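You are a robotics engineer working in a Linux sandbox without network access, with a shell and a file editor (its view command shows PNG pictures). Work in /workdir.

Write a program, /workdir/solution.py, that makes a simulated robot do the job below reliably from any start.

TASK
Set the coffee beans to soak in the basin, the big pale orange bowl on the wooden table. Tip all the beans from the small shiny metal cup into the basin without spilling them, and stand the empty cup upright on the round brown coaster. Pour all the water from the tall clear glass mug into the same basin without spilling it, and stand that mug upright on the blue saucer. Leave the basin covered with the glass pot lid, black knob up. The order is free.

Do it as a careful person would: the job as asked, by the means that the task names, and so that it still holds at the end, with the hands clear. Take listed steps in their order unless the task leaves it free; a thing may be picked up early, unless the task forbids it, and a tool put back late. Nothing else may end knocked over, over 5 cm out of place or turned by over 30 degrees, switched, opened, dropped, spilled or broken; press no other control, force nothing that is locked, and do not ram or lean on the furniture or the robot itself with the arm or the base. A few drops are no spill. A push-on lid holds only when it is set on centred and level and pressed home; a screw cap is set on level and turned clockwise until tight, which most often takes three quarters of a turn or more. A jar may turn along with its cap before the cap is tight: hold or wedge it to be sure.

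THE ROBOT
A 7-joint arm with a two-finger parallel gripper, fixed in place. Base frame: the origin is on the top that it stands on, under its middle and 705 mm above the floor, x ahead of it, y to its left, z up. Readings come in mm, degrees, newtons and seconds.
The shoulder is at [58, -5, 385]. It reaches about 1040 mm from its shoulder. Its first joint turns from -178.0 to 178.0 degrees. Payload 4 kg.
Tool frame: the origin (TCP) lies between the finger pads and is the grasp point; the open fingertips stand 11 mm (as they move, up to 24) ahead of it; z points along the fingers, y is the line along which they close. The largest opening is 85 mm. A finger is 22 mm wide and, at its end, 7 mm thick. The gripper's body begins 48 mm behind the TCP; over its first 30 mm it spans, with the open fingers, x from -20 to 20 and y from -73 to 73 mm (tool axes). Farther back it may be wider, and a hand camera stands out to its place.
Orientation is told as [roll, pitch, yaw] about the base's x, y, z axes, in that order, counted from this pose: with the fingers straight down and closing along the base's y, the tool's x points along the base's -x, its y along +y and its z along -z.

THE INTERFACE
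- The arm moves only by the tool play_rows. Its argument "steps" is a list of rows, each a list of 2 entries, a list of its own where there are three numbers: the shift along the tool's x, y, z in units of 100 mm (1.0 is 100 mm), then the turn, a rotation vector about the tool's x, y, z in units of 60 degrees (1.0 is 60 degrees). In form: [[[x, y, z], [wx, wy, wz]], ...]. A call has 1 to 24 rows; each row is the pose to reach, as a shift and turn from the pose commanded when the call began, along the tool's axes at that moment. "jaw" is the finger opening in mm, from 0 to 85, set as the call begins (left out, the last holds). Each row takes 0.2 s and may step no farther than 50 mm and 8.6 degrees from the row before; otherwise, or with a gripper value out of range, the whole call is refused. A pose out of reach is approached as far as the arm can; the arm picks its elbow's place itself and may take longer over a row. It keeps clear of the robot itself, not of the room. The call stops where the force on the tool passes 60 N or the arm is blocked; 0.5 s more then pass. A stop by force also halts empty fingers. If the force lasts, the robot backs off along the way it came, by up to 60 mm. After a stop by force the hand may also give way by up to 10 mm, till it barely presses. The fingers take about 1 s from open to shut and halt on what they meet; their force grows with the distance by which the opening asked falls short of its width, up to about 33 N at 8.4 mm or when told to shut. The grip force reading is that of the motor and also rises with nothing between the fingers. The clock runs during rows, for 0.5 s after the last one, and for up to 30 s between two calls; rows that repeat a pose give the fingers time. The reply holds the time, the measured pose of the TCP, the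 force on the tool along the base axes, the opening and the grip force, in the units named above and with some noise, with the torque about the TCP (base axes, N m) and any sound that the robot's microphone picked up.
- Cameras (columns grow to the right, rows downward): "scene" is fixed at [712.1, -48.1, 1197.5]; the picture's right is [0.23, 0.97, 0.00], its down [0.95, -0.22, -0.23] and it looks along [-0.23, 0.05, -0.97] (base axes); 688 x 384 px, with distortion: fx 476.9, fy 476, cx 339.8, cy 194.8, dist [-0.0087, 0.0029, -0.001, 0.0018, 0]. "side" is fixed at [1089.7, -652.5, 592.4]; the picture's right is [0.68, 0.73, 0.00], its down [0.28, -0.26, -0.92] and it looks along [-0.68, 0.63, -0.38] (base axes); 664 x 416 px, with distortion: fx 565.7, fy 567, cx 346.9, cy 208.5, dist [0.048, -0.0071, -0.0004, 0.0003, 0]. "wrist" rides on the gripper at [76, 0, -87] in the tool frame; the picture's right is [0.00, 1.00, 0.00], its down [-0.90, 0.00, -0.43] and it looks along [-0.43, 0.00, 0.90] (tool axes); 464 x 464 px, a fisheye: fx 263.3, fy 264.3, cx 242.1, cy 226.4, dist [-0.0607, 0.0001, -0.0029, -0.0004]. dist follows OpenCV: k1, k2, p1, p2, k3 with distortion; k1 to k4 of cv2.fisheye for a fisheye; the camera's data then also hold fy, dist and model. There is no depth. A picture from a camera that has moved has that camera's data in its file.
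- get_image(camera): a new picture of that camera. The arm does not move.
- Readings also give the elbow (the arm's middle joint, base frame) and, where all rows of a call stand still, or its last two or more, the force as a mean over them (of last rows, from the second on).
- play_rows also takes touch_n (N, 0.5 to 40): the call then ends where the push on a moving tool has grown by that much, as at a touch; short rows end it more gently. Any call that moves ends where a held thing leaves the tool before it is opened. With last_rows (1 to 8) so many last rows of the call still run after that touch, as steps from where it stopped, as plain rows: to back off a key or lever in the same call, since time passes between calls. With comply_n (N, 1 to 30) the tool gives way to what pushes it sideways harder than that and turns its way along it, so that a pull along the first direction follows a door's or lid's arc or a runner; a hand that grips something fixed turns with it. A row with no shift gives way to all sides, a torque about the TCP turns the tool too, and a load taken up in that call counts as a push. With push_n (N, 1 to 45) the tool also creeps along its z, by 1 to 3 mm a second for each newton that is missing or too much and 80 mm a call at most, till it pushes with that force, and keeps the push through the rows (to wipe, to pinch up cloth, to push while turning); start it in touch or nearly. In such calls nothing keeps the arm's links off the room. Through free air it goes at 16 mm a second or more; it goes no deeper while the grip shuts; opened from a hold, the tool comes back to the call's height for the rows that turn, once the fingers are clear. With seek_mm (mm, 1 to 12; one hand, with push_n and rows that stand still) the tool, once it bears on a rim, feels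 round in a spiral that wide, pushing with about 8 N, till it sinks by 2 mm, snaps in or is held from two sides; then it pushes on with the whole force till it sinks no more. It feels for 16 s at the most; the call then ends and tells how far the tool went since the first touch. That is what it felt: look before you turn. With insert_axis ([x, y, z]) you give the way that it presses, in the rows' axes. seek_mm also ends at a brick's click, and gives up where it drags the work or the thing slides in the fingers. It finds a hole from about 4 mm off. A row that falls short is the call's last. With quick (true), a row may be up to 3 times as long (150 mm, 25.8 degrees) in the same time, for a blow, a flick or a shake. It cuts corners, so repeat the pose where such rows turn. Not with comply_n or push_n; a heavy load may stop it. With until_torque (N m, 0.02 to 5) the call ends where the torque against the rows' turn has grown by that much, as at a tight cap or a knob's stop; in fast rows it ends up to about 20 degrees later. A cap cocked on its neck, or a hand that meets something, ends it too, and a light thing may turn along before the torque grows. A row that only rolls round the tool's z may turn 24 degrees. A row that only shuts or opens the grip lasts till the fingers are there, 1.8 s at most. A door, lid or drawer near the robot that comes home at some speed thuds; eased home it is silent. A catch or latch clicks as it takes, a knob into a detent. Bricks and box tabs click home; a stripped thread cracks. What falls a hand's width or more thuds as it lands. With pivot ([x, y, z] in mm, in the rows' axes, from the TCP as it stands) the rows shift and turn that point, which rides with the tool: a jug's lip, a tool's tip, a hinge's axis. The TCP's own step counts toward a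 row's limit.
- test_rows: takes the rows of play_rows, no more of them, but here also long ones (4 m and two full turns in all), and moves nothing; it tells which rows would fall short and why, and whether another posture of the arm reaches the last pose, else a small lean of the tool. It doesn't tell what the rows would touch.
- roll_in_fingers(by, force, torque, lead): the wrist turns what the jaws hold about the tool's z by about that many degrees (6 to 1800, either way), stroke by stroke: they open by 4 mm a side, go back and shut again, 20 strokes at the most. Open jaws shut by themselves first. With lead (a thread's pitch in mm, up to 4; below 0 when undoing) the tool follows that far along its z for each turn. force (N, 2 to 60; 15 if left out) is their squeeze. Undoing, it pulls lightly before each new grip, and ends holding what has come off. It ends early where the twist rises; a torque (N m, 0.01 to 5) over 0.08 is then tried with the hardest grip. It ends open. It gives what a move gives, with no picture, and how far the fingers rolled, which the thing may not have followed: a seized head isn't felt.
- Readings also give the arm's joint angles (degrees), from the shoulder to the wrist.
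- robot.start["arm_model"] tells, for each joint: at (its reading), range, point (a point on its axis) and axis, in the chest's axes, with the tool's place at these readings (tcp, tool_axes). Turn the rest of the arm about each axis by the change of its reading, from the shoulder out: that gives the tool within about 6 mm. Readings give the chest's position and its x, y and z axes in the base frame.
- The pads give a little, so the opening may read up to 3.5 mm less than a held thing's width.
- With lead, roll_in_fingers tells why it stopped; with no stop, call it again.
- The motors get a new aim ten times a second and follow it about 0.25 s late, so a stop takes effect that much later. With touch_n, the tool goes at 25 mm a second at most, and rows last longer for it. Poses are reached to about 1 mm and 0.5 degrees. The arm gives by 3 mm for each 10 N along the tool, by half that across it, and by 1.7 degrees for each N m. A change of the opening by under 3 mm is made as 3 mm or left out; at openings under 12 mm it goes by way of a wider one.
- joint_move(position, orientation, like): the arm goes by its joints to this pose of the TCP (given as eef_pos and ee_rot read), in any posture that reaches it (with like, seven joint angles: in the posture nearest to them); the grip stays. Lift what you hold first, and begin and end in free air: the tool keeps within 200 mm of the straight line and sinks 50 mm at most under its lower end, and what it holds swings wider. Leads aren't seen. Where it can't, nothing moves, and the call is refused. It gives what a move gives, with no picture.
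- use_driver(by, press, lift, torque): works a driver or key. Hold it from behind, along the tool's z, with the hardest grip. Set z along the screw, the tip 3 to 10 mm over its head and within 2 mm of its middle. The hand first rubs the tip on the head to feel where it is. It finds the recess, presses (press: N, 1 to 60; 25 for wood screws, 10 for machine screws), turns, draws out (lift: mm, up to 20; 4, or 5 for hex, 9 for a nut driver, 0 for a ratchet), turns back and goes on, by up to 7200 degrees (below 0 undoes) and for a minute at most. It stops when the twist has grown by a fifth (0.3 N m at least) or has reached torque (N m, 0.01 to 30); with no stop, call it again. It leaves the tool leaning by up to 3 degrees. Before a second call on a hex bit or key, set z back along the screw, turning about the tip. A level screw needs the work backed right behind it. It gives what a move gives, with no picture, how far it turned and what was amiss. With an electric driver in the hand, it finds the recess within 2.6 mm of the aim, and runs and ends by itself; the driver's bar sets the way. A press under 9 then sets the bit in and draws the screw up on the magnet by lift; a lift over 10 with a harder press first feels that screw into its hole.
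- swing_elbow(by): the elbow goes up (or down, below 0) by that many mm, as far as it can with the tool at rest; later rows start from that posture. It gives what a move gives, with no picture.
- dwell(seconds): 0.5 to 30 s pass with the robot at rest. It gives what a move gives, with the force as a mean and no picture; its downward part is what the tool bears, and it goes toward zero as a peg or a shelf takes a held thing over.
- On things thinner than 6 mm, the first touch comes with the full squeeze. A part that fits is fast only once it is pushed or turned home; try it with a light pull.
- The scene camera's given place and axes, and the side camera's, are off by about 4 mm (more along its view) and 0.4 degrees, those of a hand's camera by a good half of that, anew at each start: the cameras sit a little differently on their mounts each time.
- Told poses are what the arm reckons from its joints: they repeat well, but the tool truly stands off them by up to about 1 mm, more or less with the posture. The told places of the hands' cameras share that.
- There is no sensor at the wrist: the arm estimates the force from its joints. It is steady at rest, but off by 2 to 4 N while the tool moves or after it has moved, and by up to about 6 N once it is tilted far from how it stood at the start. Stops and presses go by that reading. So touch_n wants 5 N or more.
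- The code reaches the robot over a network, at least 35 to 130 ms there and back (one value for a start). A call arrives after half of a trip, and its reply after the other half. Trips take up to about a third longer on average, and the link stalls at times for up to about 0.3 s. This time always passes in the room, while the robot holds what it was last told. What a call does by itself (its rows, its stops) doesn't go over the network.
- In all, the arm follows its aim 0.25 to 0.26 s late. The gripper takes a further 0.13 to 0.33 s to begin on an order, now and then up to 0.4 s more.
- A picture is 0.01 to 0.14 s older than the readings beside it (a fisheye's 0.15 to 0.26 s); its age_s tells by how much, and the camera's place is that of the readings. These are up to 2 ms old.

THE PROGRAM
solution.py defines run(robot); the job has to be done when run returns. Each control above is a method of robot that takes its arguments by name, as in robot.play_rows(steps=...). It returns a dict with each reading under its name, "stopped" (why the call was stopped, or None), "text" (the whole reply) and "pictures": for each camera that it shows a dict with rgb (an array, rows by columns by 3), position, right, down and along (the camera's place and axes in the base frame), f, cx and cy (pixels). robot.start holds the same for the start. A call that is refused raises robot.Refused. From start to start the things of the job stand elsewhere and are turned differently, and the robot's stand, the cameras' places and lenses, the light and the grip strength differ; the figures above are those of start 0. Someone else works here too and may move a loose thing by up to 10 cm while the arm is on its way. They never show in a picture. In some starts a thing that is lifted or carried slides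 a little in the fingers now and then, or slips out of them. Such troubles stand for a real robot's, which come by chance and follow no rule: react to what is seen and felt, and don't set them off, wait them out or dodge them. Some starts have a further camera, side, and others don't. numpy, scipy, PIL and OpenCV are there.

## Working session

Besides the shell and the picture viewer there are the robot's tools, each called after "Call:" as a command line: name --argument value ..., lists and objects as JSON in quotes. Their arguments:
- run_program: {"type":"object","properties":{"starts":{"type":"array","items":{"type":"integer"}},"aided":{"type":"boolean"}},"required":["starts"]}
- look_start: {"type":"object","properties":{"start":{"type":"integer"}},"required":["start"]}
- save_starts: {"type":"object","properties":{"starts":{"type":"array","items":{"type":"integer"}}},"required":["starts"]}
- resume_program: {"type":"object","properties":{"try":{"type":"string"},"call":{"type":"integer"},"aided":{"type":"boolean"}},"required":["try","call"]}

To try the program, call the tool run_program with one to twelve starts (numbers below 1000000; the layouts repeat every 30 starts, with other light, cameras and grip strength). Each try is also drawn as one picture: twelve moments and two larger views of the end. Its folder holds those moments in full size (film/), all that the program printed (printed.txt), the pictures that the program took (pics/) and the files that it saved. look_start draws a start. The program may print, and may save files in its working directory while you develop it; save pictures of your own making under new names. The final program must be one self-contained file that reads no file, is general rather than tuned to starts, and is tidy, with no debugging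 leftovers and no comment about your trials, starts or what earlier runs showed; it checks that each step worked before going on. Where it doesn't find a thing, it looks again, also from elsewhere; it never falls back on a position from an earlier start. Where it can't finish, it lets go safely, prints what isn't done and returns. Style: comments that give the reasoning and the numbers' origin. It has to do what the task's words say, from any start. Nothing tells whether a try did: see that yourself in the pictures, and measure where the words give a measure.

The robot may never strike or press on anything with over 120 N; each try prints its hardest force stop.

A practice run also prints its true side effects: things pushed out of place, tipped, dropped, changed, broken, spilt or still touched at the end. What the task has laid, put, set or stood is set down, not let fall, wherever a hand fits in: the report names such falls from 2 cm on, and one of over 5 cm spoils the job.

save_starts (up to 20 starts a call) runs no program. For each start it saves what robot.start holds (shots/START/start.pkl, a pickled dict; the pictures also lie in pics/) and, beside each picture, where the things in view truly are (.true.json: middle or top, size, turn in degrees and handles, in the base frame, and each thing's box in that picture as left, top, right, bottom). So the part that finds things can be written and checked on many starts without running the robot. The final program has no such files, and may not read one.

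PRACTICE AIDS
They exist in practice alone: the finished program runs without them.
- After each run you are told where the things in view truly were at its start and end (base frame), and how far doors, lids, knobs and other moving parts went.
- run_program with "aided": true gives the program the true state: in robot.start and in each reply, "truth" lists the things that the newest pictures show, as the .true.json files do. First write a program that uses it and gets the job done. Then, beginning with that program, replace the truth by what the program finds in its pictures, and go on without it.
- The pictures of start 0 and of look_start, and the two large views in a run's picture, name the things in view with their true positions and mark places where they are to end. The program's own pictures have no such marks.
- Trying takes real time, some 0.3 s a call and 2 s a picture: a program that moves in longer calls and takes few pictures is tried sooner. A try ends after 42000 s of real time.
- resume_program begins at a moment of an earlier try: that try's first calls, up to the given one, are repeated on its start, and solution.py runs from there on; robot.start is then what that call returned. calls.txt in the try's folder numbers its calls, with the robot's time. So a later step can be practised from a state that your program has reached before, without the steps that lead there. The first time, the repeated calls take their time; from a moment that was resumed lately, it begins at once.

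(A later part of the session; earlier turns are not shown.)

View /workdir/v/t.png

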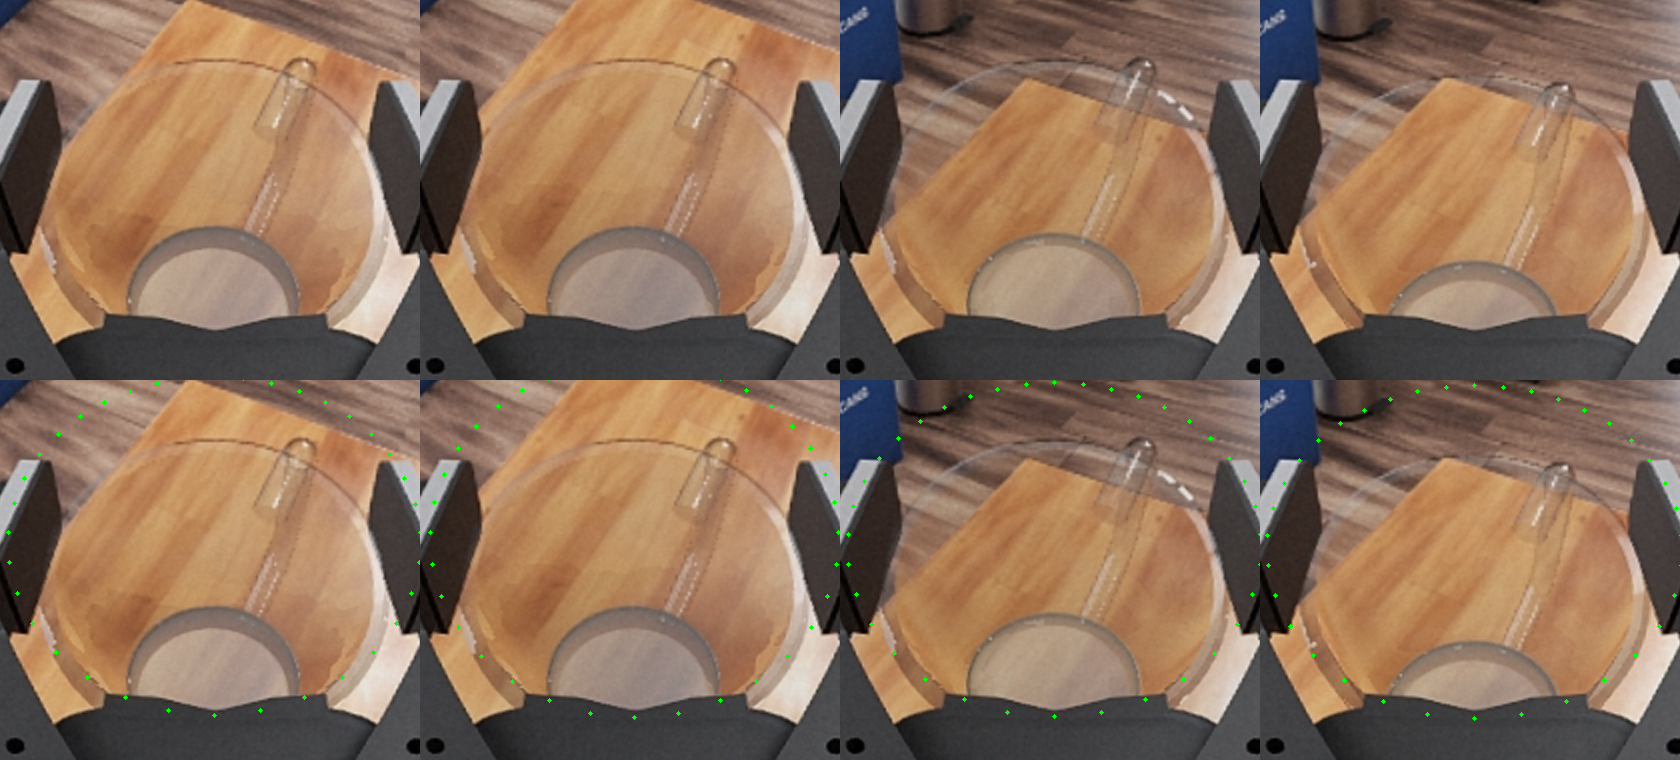

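```bash
cd /workdir && cmp solution.py old/solution_031.py && echo same && wc -l solution.py && ls src runs | tail -80 && cat build.sh
```

```text
same
1813 solution.py
021_start464
021_start468
022_start452
022_start481
022_start482
022_start483
022_start484
022_start485
022_start486
022_start487
022_start488
022_start489
022_start490
022_start491
023_start492
023_start493
023_start494
023_start495
023_start496
023_start497
023_start498
023_start499
023_start500
023_start501
023_start502
023_start503
024_start504
024_start505
024_start506
024_start507
024_start508
024_start509
024_start510
024_start514
024_start515
024_start527
024_start531
024_start538
025_start531
026_start531
027_start531
028_start531
029_start448
029_start464
029_start531
029_start64
030_start531
031_start540
031_start541
031_start542
031_start543
031_start544
031_start545
031_start546
031_start547
031_start548
031_start549
031_start550
031_start551
032_start552
032_start553
032_start554
032_start555
032_start556
032_start557
032_start558
032_start559
032_start560
032_start561
032_start562
032_start563

src:
10_geometry.py
20_planner.py
30_arm.py
40_vision.py
45_things.py
50_survey.py
60_job.py
#!/bin/sh
cd /workdir; if [ "$1" = dev ]; then cat src/*.py dev/harness.py > solution.py; else cat src/*.py > solution.py; fi; python3 -m py_compile solution.py && wc -l solution.py
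```

```bash
cd /workdir && wc -l src/* && sed -n 1,420p src/60_job.py
```

```text
  196 src/10_geometry.py
  380 src/20_planner.py
  144 src/30_arm.py
  180 src/40_vision.py
  249 src/45_things.py
  206 src/50_survey.py
  458 src/60_job.py
 1813 total


# ----------------------------------------------------------------------------------------------
# The job.
# ----------------------------------------------------------------------------------------------

WIDTH = {"cup": 60.5, "mug": 78, "lid": 41.4}  # what the opening reads with the thing held
# How far off its target's middle a thing may stand: the cup's foot then lies wholly on the
# coaster, the mug's level in the saucer's well, and the lid's edge outside the basin's rim.
ON_TARGET = {"cup": 12, "mug": 12, "lid": 10}


class Job(Survey):
    def __init__(self, robot):
        super().__init__(robot)
        self.taken = None  # the Grip as it was when the fingers closed
        self.misread = False  # whether touch has belied what the held vessel's rim seemed to show
        self.way_back = None  # the path that rights a tipped vessel
        self.poured_at = None  # the pose over the basin that the held vessel has come by
        self.dropped = {}  # name -> where a vessel has slipped out while it was full
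        self.strays = []  # the spilt beans that were last seen on the table
        self.doubts = set()

    def full(self, name):
        return name != "lid" and name not in self.emptied

    def done(self, name):
        return (name in self.standing() and not self.full(name) and self.where[name][2] > 0
                and distance(self.where[name], self.where[TARGET[name]]) < ON_TARGET[name])

    def first_time(self, *doubt):
        """A weak sign of trouble is followed up once; if it comes again, it is a false one."""
        new = doubt not in self.doubts
        self.doubts.add(doubt)
        return new

    # -- checks --------------------------------------------------------------------------------

    def check_still_there(self, name, picture, slack):
        """A last look from the side, where only a match away from the known place counts.

        The mug shows by its water, whose unknown level blurs its place along the line of sight.
        """
        mark, along = ("water", 55) if name == "mug" else (None, slack + 6)
        score, place = self.search(name, picture, self.where[name], mark=mark)
        off = place - self.where[name]
        if abs(off @ self.arm.R[:, 1]) > slack or np.linalg.norm(off) > along:
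            if score > 0.8 or score > 0.5 and self.first_time("moved", name):
                self.where[name] = place
                raise self.moved(name)

    def check_width(self):
        if abs(self.arm.gap - WIDTH[self.held.name]) > 5:
            raise Setback(f"the {self.held.name} has slipped out")

    def check_grip(self):
        """See how the thing lies in the fingers now, and give the picture for other uses."""
        self.check_width()
        picture = self.wrist_picture()
        if self.held.name in RIM and not self.misread:
            *shift, swivel = fit_rim(picture, self.arm.here, [self.held, self.taken], 2)
            swivel *= abs(swivel) > 5  # the fit scatters by about 3 mm and 4 degrees
            if swivel or np.linalg.norm(shift) > 4:
                self.held = self.held.after_slide(shift, swivel)
        return picture

    def check_firm(self):
        """A full vessel that has slid far could swivel or drop as it is tipped: take it afresh."""
        now, then, arm = self.held, self.taken, self.arm
        slide = np.hypot(now.ahead, now.height - then.height)
        if self.full(now.name) and (slide > 16 or abs(now.dip - then.dip) > 16):
            if distance(arm.p, self.where[now.name]) < 5:  # just lifted, so straight down again
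                self.stand(self.where[now.name], bearing(arm.R))
            else:
                self.recover()
            if self.held:
                self.put_back()
            raise Setback(f"the {now.name} has slid in the fingers")

    def confirm(self, target):
        """Measure the target past the load; through the lid's glass, that needs no move."""
        arm, start, planned = self.arm, self.arm.here, self.where[target]
        found = self.held.name == "lid" and self.locate(target, self.check_grip())
        for _, pose in [] if found else self.planner.lookouts(self.held, arm.q, start, target):
            arm.go(pose)
            found = self.locate(target, self.check_grip())
            arm.go(start)
            if found:
                break
        if not found and self.first_time("unseen", target):
            raise self.lost(target)
        if distance(planned, self.where[target]) > SLACK:
            raise self.moved(target)

    # -- taking and leaving --------------------------------------------------------------------

    def reach(self, options):
        """Go to the first grasp (cost, grip, azimuth, posture, ...) that the arm can get to."""
        for option in options:
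            if self.arm.travel(option[3]):
                return option
        raise Setback("there is no way to grasp")

    def close_on(self, name, pose):
        """Feel the last of the way round a thing, and shut the fingers on it."""
        if self.arm.move(pose, speed=40, touch_n=8):
            self.unsure.add(name)
            raise Setback(f"the hand met something on its way round the {name}")
        if abs(self.arm.jaw(0) - WIDTH[name]) > 5:
            self.unsure.add(name)
            raise Setback(f"the fingers missed the {name}")
        self.misread, self.poured_at = False, None

    def grasp(self, options):
        """Reach for a standing thing, measure it from there and take it; gives the option used."""
        arm, option = self.arm, self.reach(options)
        grip, az = option[1:3]
        name, planned, picture = grip.name, self.where[grip.name], self.wrist_picture()
        if not self.locate(name, picture):
            raise self.lost(name)
        if self.done(name):
            raise Setback(f"the {name} stands well after all")
        if name == "cup" and self.mouth:
            raise Setback("the cup lies on its side")
        way = self.planner.approach(grip, self.where[name], az)
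        if (distance(planned, self.where[name]) > SLACK
                or np.isinf(self.planner.follow(arm.q, way.split(2), [name])[1][0])):
            raise self.moved(name)
        if name == "mug":
            self.handle = handle_direction(picture, self.where[name], self.handle)
            if abs(wrap(self.handle - az - grip.handle)) > 12:
                raise Setback("the mug's handle points another way")
        arm.go(way[1:3])
        self.check_still_there(name, self.wrist_picture(), 9)
        self.close_on(name, way[3:])
        self.held = self.taken = grip
        if name == "cup" and not self.wrist_shift.any():
            # Centred by the fingers and still standing, its rim shows the wrist camera's error.
            error = fit_rim(self.wrist_picture(), arm.here, [grip], 8)[:3]
            self.wrist_shift = -np.clip(error, -8, 8)
        return option

    def turn_mug(self):
        """Turn the mug where it stands, just off the table, so that its handle points away."""
        _, grip, az, _, by = self.grasp(self.planner.twists(self.handle))
        place = self.where["mug"]
        turns = turn(UP, az + np.linspace(0, by, 9))
        self.arm.go(grip.tool(place + 3 * UP, turns), speed=20, spin=25)
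        self.touch_down(place, az + by)
        self.arm.go(self.let_go(place, az + by), speed=100)

    def pick_up(self, name):
        """Grasp a thing and raise it gently, straight up, to the height at which it is carried."""
        for turns_left in (3, 2, 1, 0):
            handle = self.handle if name == "mug" else None
            options = self.planner.errands(name, self.full(name), handle)
            if options or name != "mug" or not turns_left:
                break
            self.turn_mug()
        _, grip, az, _ = self.grasp(options)
        way = self.planner.lift(grip, self.where[name], az)
        self.where[name] = at_height(way.p[-1], self.where[name][2])
        self.arm.go(way + grip.upright(at_height(way.p[-1], CARRY), az), speed=40)

    def pick_up_fallen_cup(self):
        """Take the lying cup, and right it on the way to a posture that can set it down."""
        arm, planner = self.arm, self.planner
        az = self.reach(planner.grasps([FALLEN_GRIP], np.array(self.mouth)))[2]
        way = planner.approach(FALLEN_GRIP, self.where["cup"], az)
        self.unsure.add("cup")  # whatever goes wrong from here on, it is measured afresh
        arm.go(way[2:3])
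        if greyness_of_end(self.wrist_picture(), self.where["cup"], az) < 0.25:
            self.mouth = [az + 180]
            raise Setback("the lying cup's mouth is not at this end")
        self.close_on("cup", way[3:])
        self.mouth, width = [], arm.gap
        arm.go(arm.shifted(CARRY * UP), speed=40)
        if arm.gap < width - 2:  # the pads are past its widest part, so it is laid down again
            arm.move(way[3:], speed=40, touch_n=6)
            raise Setback("the lying cup has slid in the fingers")
        self.held = self.taken = GRIPS["cup"][0]
        self.where["cup"] = planner.seat("coaster")
        self.unsure.discard("cup")
        options = [(cost + np.abs(q - arm.q).max() / 100, q)
                   for cost, _, _, q, _ in planner.grasps([self.held], AZIMUTHS)]
        if not any(arm.travel(q, ["cup"], self.held.balls()) for _, q in cheapest(options, 12)):
            raise Setback("there is no way to right the cup")

    def carry_over(self, seat, ignore):
        """Carry what is held to high over a seat; gives the azimuth to set it down with, if any."""
        grip, arm = self.held, self.arm
        for _, az in self.planner.set_downs(grip, arm.q, arm.here, seat, ignore):
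            way = self.planner.carry(grip, arm.here, grip.upright(seat, az, LIFT))
            if arm.can_follow(way):
                arm.go(way[:-2])
                return az
        return None

    def come_down(self, seat, az):
        """Lower what is held from the carrying height till it is borne; see touch_down."""
        above = self.held.upright(seat, az, LIFT)
        self.arm.go(self.planner.carry(self.held, self.arm.here, above)[-2:], speed=100)
        for _ in range(3):  # a correction is itself checked, from the pose that it leads to
            grip = self.held
            self.check_grip()
            if self.held == grip:
                break
            self.arm.go(self.held.upright(seat, az, LIFT), speed=60)
        return self.touch_down(seat, az)

    def touch_down(self, seat, az):
        """Sink slowly till what is held is borne; gives how far over the seat that is."""
        grip, arm = self.held, self.arm
        for _ in range(3):  # the force reading may jump in free air, so a high touch is repeated
            before = arm.p[2]
            if not arm.move(grip.upright(seat, az, -14), speed=12, touch_n=6):
                self.held, self.misread = self.taken, True  # it hangs less low than it seemed to
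                raise Setback(f"nothing bears the {grip.name}")
            self.check_width()
            high = arm.p[2] - grip.height - seat[2]
            if high < 6 or before - arm.p[2] < 2:
                break
        return high

    def let_go(self, seat, az):
        """Open the fingers; gives the way out, which ends looking down on the thing."""
        grip, self.held = self.held, None
        self.arm.jaw(85)
        self.where[grip.name] = seat
        if grip.handle is not None:
            self.handle = az + grip.handle
        way = self.planner.approach(grip, seat, az)[::-1]
        return Path(way.p + (self.arm.p - way.p[0]), way.R)[1:]

    def stand(self, place, az):
        self.come_down(place, az)
        self.arm.go(self.let_go(place, az), speed=100)

    def put_back(self):
        """Stand what is held on free ground, if need be going back by the way that it came."""
        name, arm = self.held.name, self.arm
        for place in self.planner.free_ground(name):
            ignore = [name] + [TARGET[name]] * bool(place[2])
            az = self.carry_over(place, ignore)
            if az is None and self.poured_at:
                way, self.poured_at = self.planner.carry(self.held, arm.here, self.poured_at), None
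                arm.go(way[:-2])
                az = self.carry_over(place, ignore)
            if az is not None:
                self.stand(place, az)
                return
        raise Setback(f"there is no way to put the {name} back")

    def put_down_by_feel(self):
        """The last resort: level to the nearest free ground, down till it is borne, and open."""
        name, arm = self.held.name, self.arm
        place = min(self.planner.free_ground(name) or [arm.p], key=lambda p: distance(p, arm.p))
        arm.move(Path(at_height(place, arm.p[2]), arm.R), speed=60)
        place, az = at_height(arm.p, 0), bearing(arm.R)
        self.touch_down(place, az)
        self.let_go(place, az)
        self.unsure.add(name)
        self.recover()

    def free_hand(self):
        """Tells whether the hand is empty now; what cannot be set down is not let fall."""
        for step in 3 * [self.put_back] + 2 * [self.put_down_by_feel]:
            if self.held:
                self.attempt(step)
        return not self.held

    # -- the steps of the task -----------------------------------------------------------------

    def pour(self):
        name, arm, planner = self.held.name, self.arm, self.planner
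        for _, az, side, _ in planner.pours(self.held, arm.q, arm.here):
            tips = planner.tipping(self.held, az, side)[0]
            way = planner.carry(self.held, arm.here, tips[:1])
            if arm.can_follow(way + tips):
                break
        else:
            self.put_back()
            raise Setback(f"there is no way to pour from the {name} as it was held")
        arm.go(way[:-2])
        self.confirm("basin")
        self.check_firm()
        tips = planner.tipping(self.held, az, side)[0]
        self.way_back = tips[::-1]
        arm.go(tips[:6], spin=20)  # to 50 degrees, for a last look before anything leaves
        self.check_still_there("basin", self.check_grip(), 20)
        self.check_firm()
        tips = planner.tipping(self.held, az, side)[0]
        self.way_back = tips[::-1]
        arm.go(tips[6:], spin=8)  # slowly, so that it trickles rather than gushes
        arm.rest(1.5)
        if name == "cup":
            self.check_width()
            empty = not beans_left(self.wrist_picture(), arm.here, self.held)
        else:  # water cannot stay in a mug that is seen to be tipped so far
            self.check_grip()
            axis = arm.R @ hand_axes(0, self.held.dip)[2]
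            empty = axis[2] < np.cos(np.radians(EMPTY_TILT[name] + 8))
        if not empty:
            if self.first_time("not empty", name):
                raise Setback(f"the {name} is not yet empty")
            print(f"Not done: something seems to be left in the {name}.")
        self.emptied.add(name)
        arm.go(self.way_back)
        self.way_back, self.poured_at = None, tips[:1]

    def put_on_target(self):
        name, arm = self.held.name, self.arm
        target = TARGET[name]
        az = self.carry_over(self.planner.seat(target), [name, target])
        if az is None:
            self.put_back()
            raise Setback(f"there is no way to the {target} with the {name} as it was held")
        self.confirm(target)
        seat = self.planner.seat(target)
        if self.come_down(seat, az) > 7 and self.first_time("high", name):
            raise Setback(f"the {name} met something over the {target}")
        way = self.let_go(seat, az)
        arm.go(way[:1], speed=80)
        if name != "lid":  # the lid's edge would be taken for the basin's
            picture = self.wrist_picture()
            if name == "cup":
                picture.hide([cylinder_points(seat, 34, seat[2] + np.array([0, 72]))])
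            self.locate(target, picture)
        arm.go(way[1:], speed=120)
        if not self.locate(name, self.wrist_picture()):
            self.unsure.add(name)
            raise Setback(f"the {name} is not where it was set down")
        if not self.done(name):
            raise Setback(f"the {name} stands off the middle of the {target}")

    def fetch_bean(self, bean):
        """Pinch a bean off the table, and let it go in the basin at the height of the rim."""
        arm, planner = self.arm, self.planner
        if not any(arm.travel(posture) for _, posture in planner.pinches(bean, arm.q)):
            raise Setback("there is no way to a spilt bean")
        # A speck on something taller than a bean would show elsewhere from this second view.
        seen = self.beans_near(bean, 12)
        if not seen:
            raise Setback("a spilt bean is not where it was")
        above, pinch = arm.here, Path(at_height(seen[0], PINCH), arm.R)
        arm.jaw(26)
        arm.go(Path(pinch.p + 50 * UP, pinch.R), speed=80)
        arm.move(pinch, speed=20, touch_n=6)
        arm.jaw(5)  # just under a bean's width: any tighter, it is squeezed out
        arm.go(above, speed=60)
        if self.beans_near(seen[0], 5):  # it is too small to show in the opening or the force
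            raise Setback("the fingers missed a spilt bean")
        if not (self.hover(self.where["basin"]) and self.locate("basin", self.wrist_picture())):
            raise self.lost("basin")
        above = arm.here
        way = (above + Path(planner.seat("basin"), arm.R)).split(4)
        if np.isinf(planner.follow(arm.q, way, ["basin"])[1][0]):
            raise Setback("there is no way into the basin")
        arm.go(way, speed=100)
        arm.jaw(26)
        arm.go(above)
        arm.jaw(85)

    def gather_beans(self):
        """Beans may jump out of a cup that falls; the last of three looks tells what is left."""
        place = at_height(self.dropped["cup"], 0)
        for looks_left in (2, 1, 0):
            if not self.hover(place):
                raise Setback("there is no way to look for spilt beans")
            self.strays = self.beans_near(place, 240)  # as far as the camera sees from there
            if not self.strays or not looks_left:
                return
            for bean in self.strays:
                self.survey({"basin"})
                self.attempt(self.fetch_bean, bean)

    def recover(self):
        """Get to a safe state: what is held upright and lifted, or else the hand open and clear."""
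        arm = self.arm
        if self.held and abs(arm.jaw(0) - WIDTH[self.held.name]) > 5:
            name, self.held = self.held.name, None
            seat = self.planner.seat(TARGET[name])
            over_seat = distance(arm.p, seat) < SIZE[TARGET[name]][0]
            self.where[name] = at_height(arm.p, seat[2] if over_seat else 0)
            self.unsure.add(name)
            if self.full(name):
                self.dropped[name] = self.where[name]
        if self.way_back:
            nearest = np.abs(rotvec(self.way_back.R @ arm.R.T)).sum(1).argmin()
            arm.move(self.way_back[nearest:])
            self.way_back = None
        if not self.held and arm.gap < 80:
            arm.jaw(85)
        if not self.held and arm.p[2] < 200:
            arm.move(arm.shifted(-70 * arm.R[:, 2]), speed=60)
        arm.rise(CARRY + self.held.height + 10 if self.held else 260)
        if self.held:
            arm.move(Path(arm.p, hand_axes(bearing(arm.R), self.held.dip)))

    def attempt(self, step, *arguments):
        """Tells whether a step worked; if not, gets ready for another go."""
        try:
            step(*arguments)
            return True
        except (Setback, self.robot.Refused) as setback:
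            print(f"Setback: {setback}.")
            self.recover()
            return False

    def errand(self, name):
        """Empty a vessel into the basin and stand it on its target, or put the lid on."""
        finished = self.emptied - {name}
        self.survey(set(SIZE) - finished - {TARGET[other] for other in finished})
        if self.done(name):
            return
        if name == "cup" and self.mouth:
            self.pick_up_fallen_cup()
        elif not self.held:
            self.pick_up(name)
        self.check_grip()
```

```bash
cd /workdir && cat runs/032_start553/printed.txt; sed -n 40,75p runs/032_start553/calls.txt | cut -c1-220
```

```text
Setback: the mug has slid in the fingers.
Setback: the mug is not where it was.
40 94.1 s get_image
41 104.4 s joint_move
42 108.6 s joint_move
43 108.7 s get_image
44 111.1 s play_rows
45 111.1 s get_image
46 115.5 s play_rows
47 118.0 s play_rows
48 122.2 s play_rows
49 122.2 s get_image
50 126.2 s play_rows
51 126.2 s get_image
52 131.7 s play_rows
53 131.8 s get_image
54 136.1 s play_rows
55 136.2 s get_image
56 141.0 s play_rows
57 144.3 s play_rows
58 148.0 s play_rows
59 149.3 s play_rows
60 149.3 s get_image
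61 156.7 s joint_move
62 156.7 s get_image
63 158.2 s play_rows
64 158.3 s get_image
65 161.7 s play_rows
66 166.1 s play_rows
67 166.2 s get_image
68 170.7 s joint_move
69 170.8 s get_image
70 181.0 s joint_move
71 185.5 s joint_move
72 185.6 s get_image
73 187.7 s play_rows
74 187.8 s get_image
75 192.1 s play_rows
```

```bash
cd /workdir && sed -n 420,460p src/60_job.py && cat src/45_things.py && cat t46.py
```

```text
        self.check_grip()
        self.check_firm()
        if self.full(name):
            self.pour()
        self.put_on_target()

    def review(self):
        """See that all still stands; this also leaves the hand high and clear."""
        if "mug" in self.standing():
            known = self.where["mug"]
            self.inspect("mug")
            if distance(known, self.where["mug"]) < 20:  # within the error of a look from so high
                self.where["mug"] = known
        self.survey(set(SIZE))


def run(robot):
    job = Job(robot)
    for _ in range(3):  # later rounds take up what went wrong or was disturbed meanwhile
        for name in TARGET:
            if not job.done(name) and (name != "lid" or len(job.emptied) == 2):
                any(job.attempt(job.errand, name) for _ in range(6))
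            if not job.free_hand():
                break
            if name == "cup" and name in job.dropped and job.done(name) and not job.done("lid"):
                job.attempt(job.gather_beans)
        job.attempt(job.review)
        if job.held or all(job.done(name) for name in TARGET):
            break
    job.recover()
    for name, target in TARGET.items():
        if job.full(name):
            print(f"Not done: the {name} has not been emptied into the basin.")
        if not job.done(name):
            print(f"Not done: the {name} is not on the {target}.")
        if name in job.dropped:
            print(f"Not sure: the {name} fell while it was full, and may have spilt out of sight.")
    if job.strays:
        print(f"Not done: spilt beans are left on the table ({len(job.strays)} seen).")


def ramp(value, none, full):
    """0 at `none`, 1 at `full`, linear between."""
    return np.clip((value - none) / (full - none), 0, 1)


# Each thing's clearest circle: its radius, and its height over the thing's foot.
OUTLINE = {"basin": (93, 85), "cup": (30.5, 70), "coaster": (47.5, 5),
           "mug": (37.5, 149), "saucer": (74, 15), "lid": (18.5, 52)}
FALLEN_OUTLINE = (73, 58)  # the lying cup from above: its length, enlarged by nearness, and width


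class Search:
    """Where a thing may stand in one picture: a score from 0 to 1 for each place on a map.

    The colour limits lie well outside the spread of the things' colours, in logarithms, over
    pictures in many lights: bluishness (blue over red) is about -0.7 for the table's wood, -0.5
    for basin and coaster, -0.1 for grey and +0.4 for the saucer.
    """

    def __init__(self, picture, middle, half, whole=False):
        self.picture, self.middle, self.half = picture, middle, half
        self.cell = 2 if picture.fisheye else 3  # about a pixel
        # Short arcs fit by chance somewhere on a whole table, so there most of a circle must show.
        self.in_view = (0.3, 0.85) if whole else (0.2, 0.4)

    def map(self, z):
        return Map(self.picture, self.middle, self.half, self.middle[2] + z, self.cell)

    def outline(self, radius, z):
        """A map, its circle score, and brightness and bluishness inside and round the circle."""
        m = self.map(z)
        score, seen = m.circle(radius, 1.2)
        inside = [m.mean(v, 0, 0.85 * radius) for v in (m.light, m.blue)]
        around = [m.mean(v, radius + 6, radius + 22) for v in (m.light, m.blue)]
        return m, np.maximum(score, 0) * ramp(seen, *self.in_view), inside, around

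    def cup(self):
        """With beans in it, it is black inside, and stands out against wood."""
        m, score, (light, _), (light_around, blue_around) = self.outline(29, 70)
        return m, score * ramp(light_around - light, 0.6, 1.0) * ramp(blue_around, -0.1, -0.25)

    def empty_cup(self):
        m, score, (_, blue), (_, blue_around) = self.outline(*OUTLINE["cup"])
        return m, score * ramp(blue - blue_around, 0.0, 0.15)

    def fallen_cup(self):
        """On its side it is a grey oblong, with stripes of light along its axis."""
        m = self.map(FALLEN_AXIS)
        grey = m.mean(m.blue, 0, 22)
        return m, (m.oblong(*FALLEN_OUTLINE, range(0, 180, 10)).max(0) * ramp(grey, -0.4, -0.25)
                   * ramp(grey - m.mean(m.blue, 50, 66), 0.1, 0.25))

    def coaster(self):
        """Evenly brown, darker and less yellow than the table."""
        radius = OUTLINE["coaster"][0]
        m, score, (light, blue), (light_around, _) = self.outline(*OUTLINE["coaster"])
        spread = np.sqrt(np.maximum(m.mean(m.light**2, 0, 0.85 * radius) - light**2, 0))
        green = m.mean(m.green, 0, 0.85 * radius) - m.mean(m.green, radius + 6, radius + 22)
        return m, (score * ramp(light_around - light, -0.1, 0.02) * ramp(blue, -0.2, -0.35)
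                   * ramp(spread, 0.13, 0.07) * ramp(green, -0.005, -0.025))

    def saucer(self):
        m, score, (light, blue), (_, blue_around) = self.outline(*OUTLINE["saucer"])
        return m, (score * ramp(blue, 0, 0.12) * ramp(blue - blue_around, 0.1, 0.3)
                   * ramp(light, 4.2, 4.6))

    def basin(self):
        """Its wall is orange, and less yellow than the table."""
        m, score, _, _ = self.outline(*OUTLINE["basin"])
        return m, (score * ramp(m.mean(m.blue, 70, 86), -0.1, -0.22)
                   * ramp(m.mean(m.green, 70, 86), 0.01, -0.01))

    def lid(self):
        """A black knob with the steel rim round it."""
        m, score, (light, _), (light_around, _) = self.outline(*OUTLINE["lid"])
        rim = np.maximum(self.map(4).circle(106, 2)[0], 0)
        rim = ndimage.maximum_filter(rim, 1 + 2 * int(4 / self.cell))
        return m, np.sqrt(score * rim) * ramp(light_around - light, 0.2, 0.5)

    def empty_mug(self):
        m = self.map(OUTLINE["mug"][1])
        rim, seen = m.circle(OUTLINE["mug"][0], 1.2, faint=0.01)
        return m, np.maximum(rim, 0) * ramp(seen, *self.in_view)

    def water(self):
        """The water in the mug shows as a grey disc 40 to 65 mm up."""
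        best = 0
        for z in (42, 51, 60):
            m, score, (light, blue), (light_around, blue_around) = self.outline(35, z)
            grey = ramp(blue - blue_around, 0.0, 0.08) * ramp(light_around - light, 0.6, 0.4)
            grey *= ramp(blue, 0.1, 0) * ramp(blue_around, -0.15, -0.3)
            best = np.maximum(best, score * grey)
        return m, best

    def mug(self):
        """The glass rim with the water under it."""
        m, rim = self.empty_mug()
        return m, np.sqrt(rim * ndimage.maximum_filter(self.water()[1], 1 + 2 * int(2 / self.cell)))


def refine(picture, name, place):
    """The thing's place from its outline alone, on a map as fine as the picture."""
    radius, z = OUTLINE[name]
    cell = max(0.8 * picture.grain(place + z * UP), 0.6)
    m = Map(picture, place, radius + 16, place[2] + z, cell)
    score = np.where(distance(m.xy, place) < 7, m.circle(radius, 1.2, faint=0.03)[0], -1)
    return at_height(m.peaks(score, 1)[0][1], place[2])


def fallen_cup_pose(picture, place):
    """The middle of the lying cup and the azimuth of its axis, either way, seen from above."""
    m, angles = Map(picture, place, 66, place[2] + FALLEN_AXIS, 1), np.arange(0, 180, 4.0)
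    scores = m.oblong(*FALLEN_OUTLINE, angles) * (distance(m.xy, place) < 12)
    best = scores.max((1, 2)).argmax()
    return at_height(m.peaks(scores[best], 1)[0][1], place[2]), angles[best]


def greyness_of_end(picture, place, az):
    """How much bluer than the table the lying cup's end toward az is, seen from a slant.

    The mouth is grey inside, about 0.5 bluer; the foot mirrors the table.
    """
    disc = np.array([cylinder_points((0, 0), radius, [35]) for radius in range(2, 18, 2)])
    end = place + FALLEN_AXIS * UP + disc @ (turn(UP, az) @ turn([0, 1, 0], 90)).T
    colours = [picture.sample(points)[0] for points in (end, end * [1, 1, 0] + 25 * heading(az))]
    end, table = (np.median(logarithm(rgb) @ [-1, 0, 1]) for rgb in colours)
    return end - table


def handle_direction(picture, place, expected=None):
    """Azimuth of the mug's handle, seen from above.

    Its top is a strip 9 mm wide, paler and bluer than the ground, in a dark outline that ends in
    a round tip about 69 mm out. Floor planks beyond the table's edge share one or two of these
    marks, so all are summed: the handle comes to about 1.7, the best plank to about 0.6.
    """
    m = Map(picture, place, 112, place[2] + HANDLE_TOP - 7, 0.7)
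    angles = np.arange(-180, 180, 2.0)
    cosine, sine = edges(m.log, 0.01)
    light, blue = cv2.GaussianBlur(m.light, (0, 0), 0.6), cv2.GaussianBlur(m.blue, (0, 0), 1)

    def read(values, out, aside):
        """Values[point, angle] at points given outward along and aside of each direction."""
        out, aside = (np.reshape(a, (-1, 1, 1)) for a in (out, aside))
        points = place + out * heading(angles) + aside * heading(angles + 90)
        return m.read(values, points[..., :2])

    def edge(out, aside, normal):
        a = np.radians(2 * (angles + np.reshape(normal, (-1, 1))))
        fit = read(cosine, out, aside) * np.cos(a) + read(sine, out, aside) * np.sin(a)
        return (fit * read(m.clear, out, aside)).mean(0)

    def dark_line(out, aside, normal):
        x, y, _ = 2.4 * heading(normal).T
        beside = (read(light, out + x, aside + y) + read(light, out - x, aside - y)) / 2
        darker = np.tanh((beside - read(light, out, aside)) / 0.03)
        return (darker * read(m.clear, out, aside)).mean(0)

    strip, beyond, arc = np.arange(48, 65), np.arange(78, 100), np.arange(-75, 76, 15)
    x, y, _ = 4.7 * heading(arc).T
    ground = np.maximum(read(blue, strip, 9), read(blue, strip, -9))
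    tips = [edge(r + x, y, arc) + dark_line(r + x, y, arc) for r in (62.5, 64.5, 66.5)]
    score = (np.min([edge(strip, side, 90) for side in (4, -4)], 0)
             + np.min([dark_line(strip, side, 90) for side in (4.7, -4.7)], 0) / 2
             + np.max(tips, 0) / 2
             + np.tanh((read(blue, strip, 0) - ground) / 0.08).mean(0) / 3
             - sum(edge(strip, 13 * side, 90) + edge(beyond, 4 * side, 90) for side in (1, -1)) / 8)
    if expected is not None:  # an earlier view settles a close call
        score += 0.4 * (np.abs(wrap(angles - expected)) < 9)
    return float(angles[score.argmax()])


# The circles (radius, weight) of a vessel's rim from close by. No edge runs just beside the mug's
# rim, which tells it from the streaks in the glass.
RIM = {"cup": ((29.7, 0.5), (31.7, 0.5)), "mug": ((36, 0.5), (39, 0.5), (32, -0.2), (43, -0.2))}


def fit_rim(picture, hand, grips, aside):
    """Where a held vessel's rim is, against where the first grip has it: tool x, y, z and swivel.

    The pads leave it free to slide in their plane and to swivel about the line between them. That
    is searched on a coarse grid round each of the likely grips, `aside` mm to either side; a rim
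    that stands far over the pads has far to sink, so it gets a second grid lower down. Streaks in
    the glass can outdo the rim on so coarse a grid, so twelve distinct matches are refined.
    """
    name, top = grips[0].name, SIZE[grips[0].name][1]
    field = np.dstack(edges(logarithm(picture.rgb), 0.012))
    likely = np.array([[-grip.ahead, 0, top - grip.height, grip.dip] for grip in grips])

    def grids(seeds, spans, steps, blur):
        """Poses[seed, n, 4] on a grid round each seed, and their scores."""
        grid = itertools.product(*(np.arange(-a, a + b / 2, b) for a, b in zip(spans, steps)))
        poses = (seeds[:, None] + np.array(list(grid))).reshape(-1, 4)
        smooth, axes = cv2.GaussianBlur(field, (0, 0), blur), hand_axes(0, poses[:, 3])
        score = np.zeros(len(poses))
        for part in np.array_split(np.arange(len(poses)), 1 + len(poses) // 10000):
            for radius, weight in RIM[name]:
                ring = poses[part, None, :3] + radius * heading(np.arange(0, 360, 4)) @ axes[part]
                uv = picture.project(hand.p[0] + ring @ hand.R[0].T)
                along = np.roll(uv, -1, 1) - np.roll(uv, 1, 1)
                normal = 2 * np.arctan2(along[..., 0], -along[..., 1])
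                cosine, sine = np.moveaxis(cv2.remap(smooth, uv, None, cv2.INTER_LINEAR), -1, 0)
                # Floor planks fit a flat ellipse's long sides, so half the weight goes by the bend.
                bend = np.abs(np.sin((normal - np.roll(normal, 1, 1)) / 2))
                score[part] += weight * np.average(cosine * np.cos(normal) + sine * np.sin(normal),
                                                   1, bend + np.radians(4))
        lie = np.c_[apply(axes, poses[:, :3]), poses[:, 3]]  # in the vessel's axes, as in `likely`
        score *= ramp(axes[:, 2] @ CAMERA - lie[:, 2], 5, 20)  # edge on, any line fits
        score *= lie[:, 2] > 5  # any lower, the pads would not hold it
        # The rim scores about 0.45 and streaks up to 0.1 less, so a close call goes to the smaller
        # change; a slide along the axis, the way its weight pulls, counts least.
        score -= (np.abs(lie[:, None] - likely) @ [0.004, 0, 0.001, 0.002]).min(1)
        return poses.reshape(len(seeds), -1, 4), score.reshape(len(seeds), -1)

    seeds = np.array([[*grip.in_tool(z * UP), grip.dip] for grip in grips for z in (top, top - 45)
                      if z == top or z > grip.height])
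    poses, score = grids(np.unique(seeds, axis=0), (27, aside, 16, 21), (1.5, 2, 2, 3), 2.5)
    poses, score, best = poses.reshape(-1, 4), score.ravel(), np.empty((12, 4))
    for match in best:
        match[:] = poses[score.argmax()]
        score[np.abs(poses - match).max(1) < 3.5] = -1
    for spans, steps, blur in (((1.5, 1.5, 1.5, 2.4), (0.75, 1.5, 0.75, 1.2), 1.2),
                               ((0.8, 0.6, 0.8, 1), (0.4, 0.6, 0.4, 0.5), 1)):
        poses, score = grids(best, spans, steps, blur)
        best = poses[np.arange(len(best)), score.argmax(1)]
    return best[score.max(1).argmax()] - seeds[0]


def beans_left(picture, hand, grip):
    """Whether the held cup has something black in it; bare, it is nearly as light as the room."""
    mouth = [cylinder_points((0, 0), radius, [SIZE["cup"][1]]) for radius in range(2, 26, 2)]
    inside = logarithm(picture.sample(hand.p[0] + grip.in_tool(mouth) @ hand.R[0].T)[0]).mean(-1)
    return (inside < np.median(logarithm(picture.rgb)) - 1.1).mean() > 0.03


def stray_beans(picture, middle, reach):
    """Places of up to 15 beans on the bare table: black specks, 9 by 6 mm, amid even wood.

    A bean scores 0.7 or more; the wood's grain and the table's edge stay under 0.4.
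    """
    m = Map(picture, middle, reach + 20, 3, 1)
    ground = ndimage.grey_closing(m.light, 15)  # the table with the specks filled in
    dark, variance = ground - m.light, m.mean(ground**2, 0, 16) - m.mean(ground, 0, 16) ** 2
    wood = (variance < 0.15**2) & (m.mean(m.blue, 8, 16) < -0.4) & (m.mean(m.green, 8, 16) > -0.08)
    wood &= (distance(m.xy, middle) < reach) & ndimage.binary_erosion(m.clear, iterations=4)
    score = (m.mean(dark, 0, 2) - 2 * m.mean(dark, 8, 16)) * wood
    return [at_height(xy, 0) for peak, xy in m.peaks(score, 15, apart=8) if peak > 0.5]
import sys, json, numpy as np, cv2
from PIL import Image
exec(open('old/solution_031.py').read())
def load(f):
    d=json.load(open(f.replace('.png','.json'))); d['rgb']=np.array(Image.open(f).convert('RGB')); return d
def hand(d):
    C=np.array([d['right'],d['down'],d['along']]).T
    T=np.array([[0,1,0],[-0.90,0,-0.43],[-0.43,0,0.90]]).T; T/=np.linalg.norm(T,axis=0)
    R=Rotation.from_matrix(C@T.T).as_matrix(); return Path(np.array(d['position'])-R@CAMERA,R)
taken=Grip('mug',18,76,-30.); held=taken; ims=[]
for n in (64,67,69,72):
    d=load('runs/032_start553/pics/%03d_wrist.png'%n); P=Picture(d); h=hand(d)
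    *shift,sw=fit_rim(P,h,[held,taken],2); raw=held.after_slide(shift,sw); print(n,np.round(shift,1),round(sw,1),raw)
    im=cv2.resize(P.rgb,None,fx=2,fy=2,interpolation=cv2.INTER_CUBIC); plain=im.copy()
    for u,v in 2*P.project(h.p[0]+raw.in_tool(cylinder_points((0,0),37.5,[150]))@h.R[0].T): cv2.circle(im,(int(u+.5),int(v+.5)),2,(0,255,0),-1)
    ims.append(np.vstack([plain[440:820,270:690],im[440:820,270:690]]))
    sw*=abs(sw)>5
    if sw or np.linalg.norm(shift)>4: held=held.after_slide(shift,sw)
Image.fromarray(np.hstack(ims)).save('v/t.png')
```

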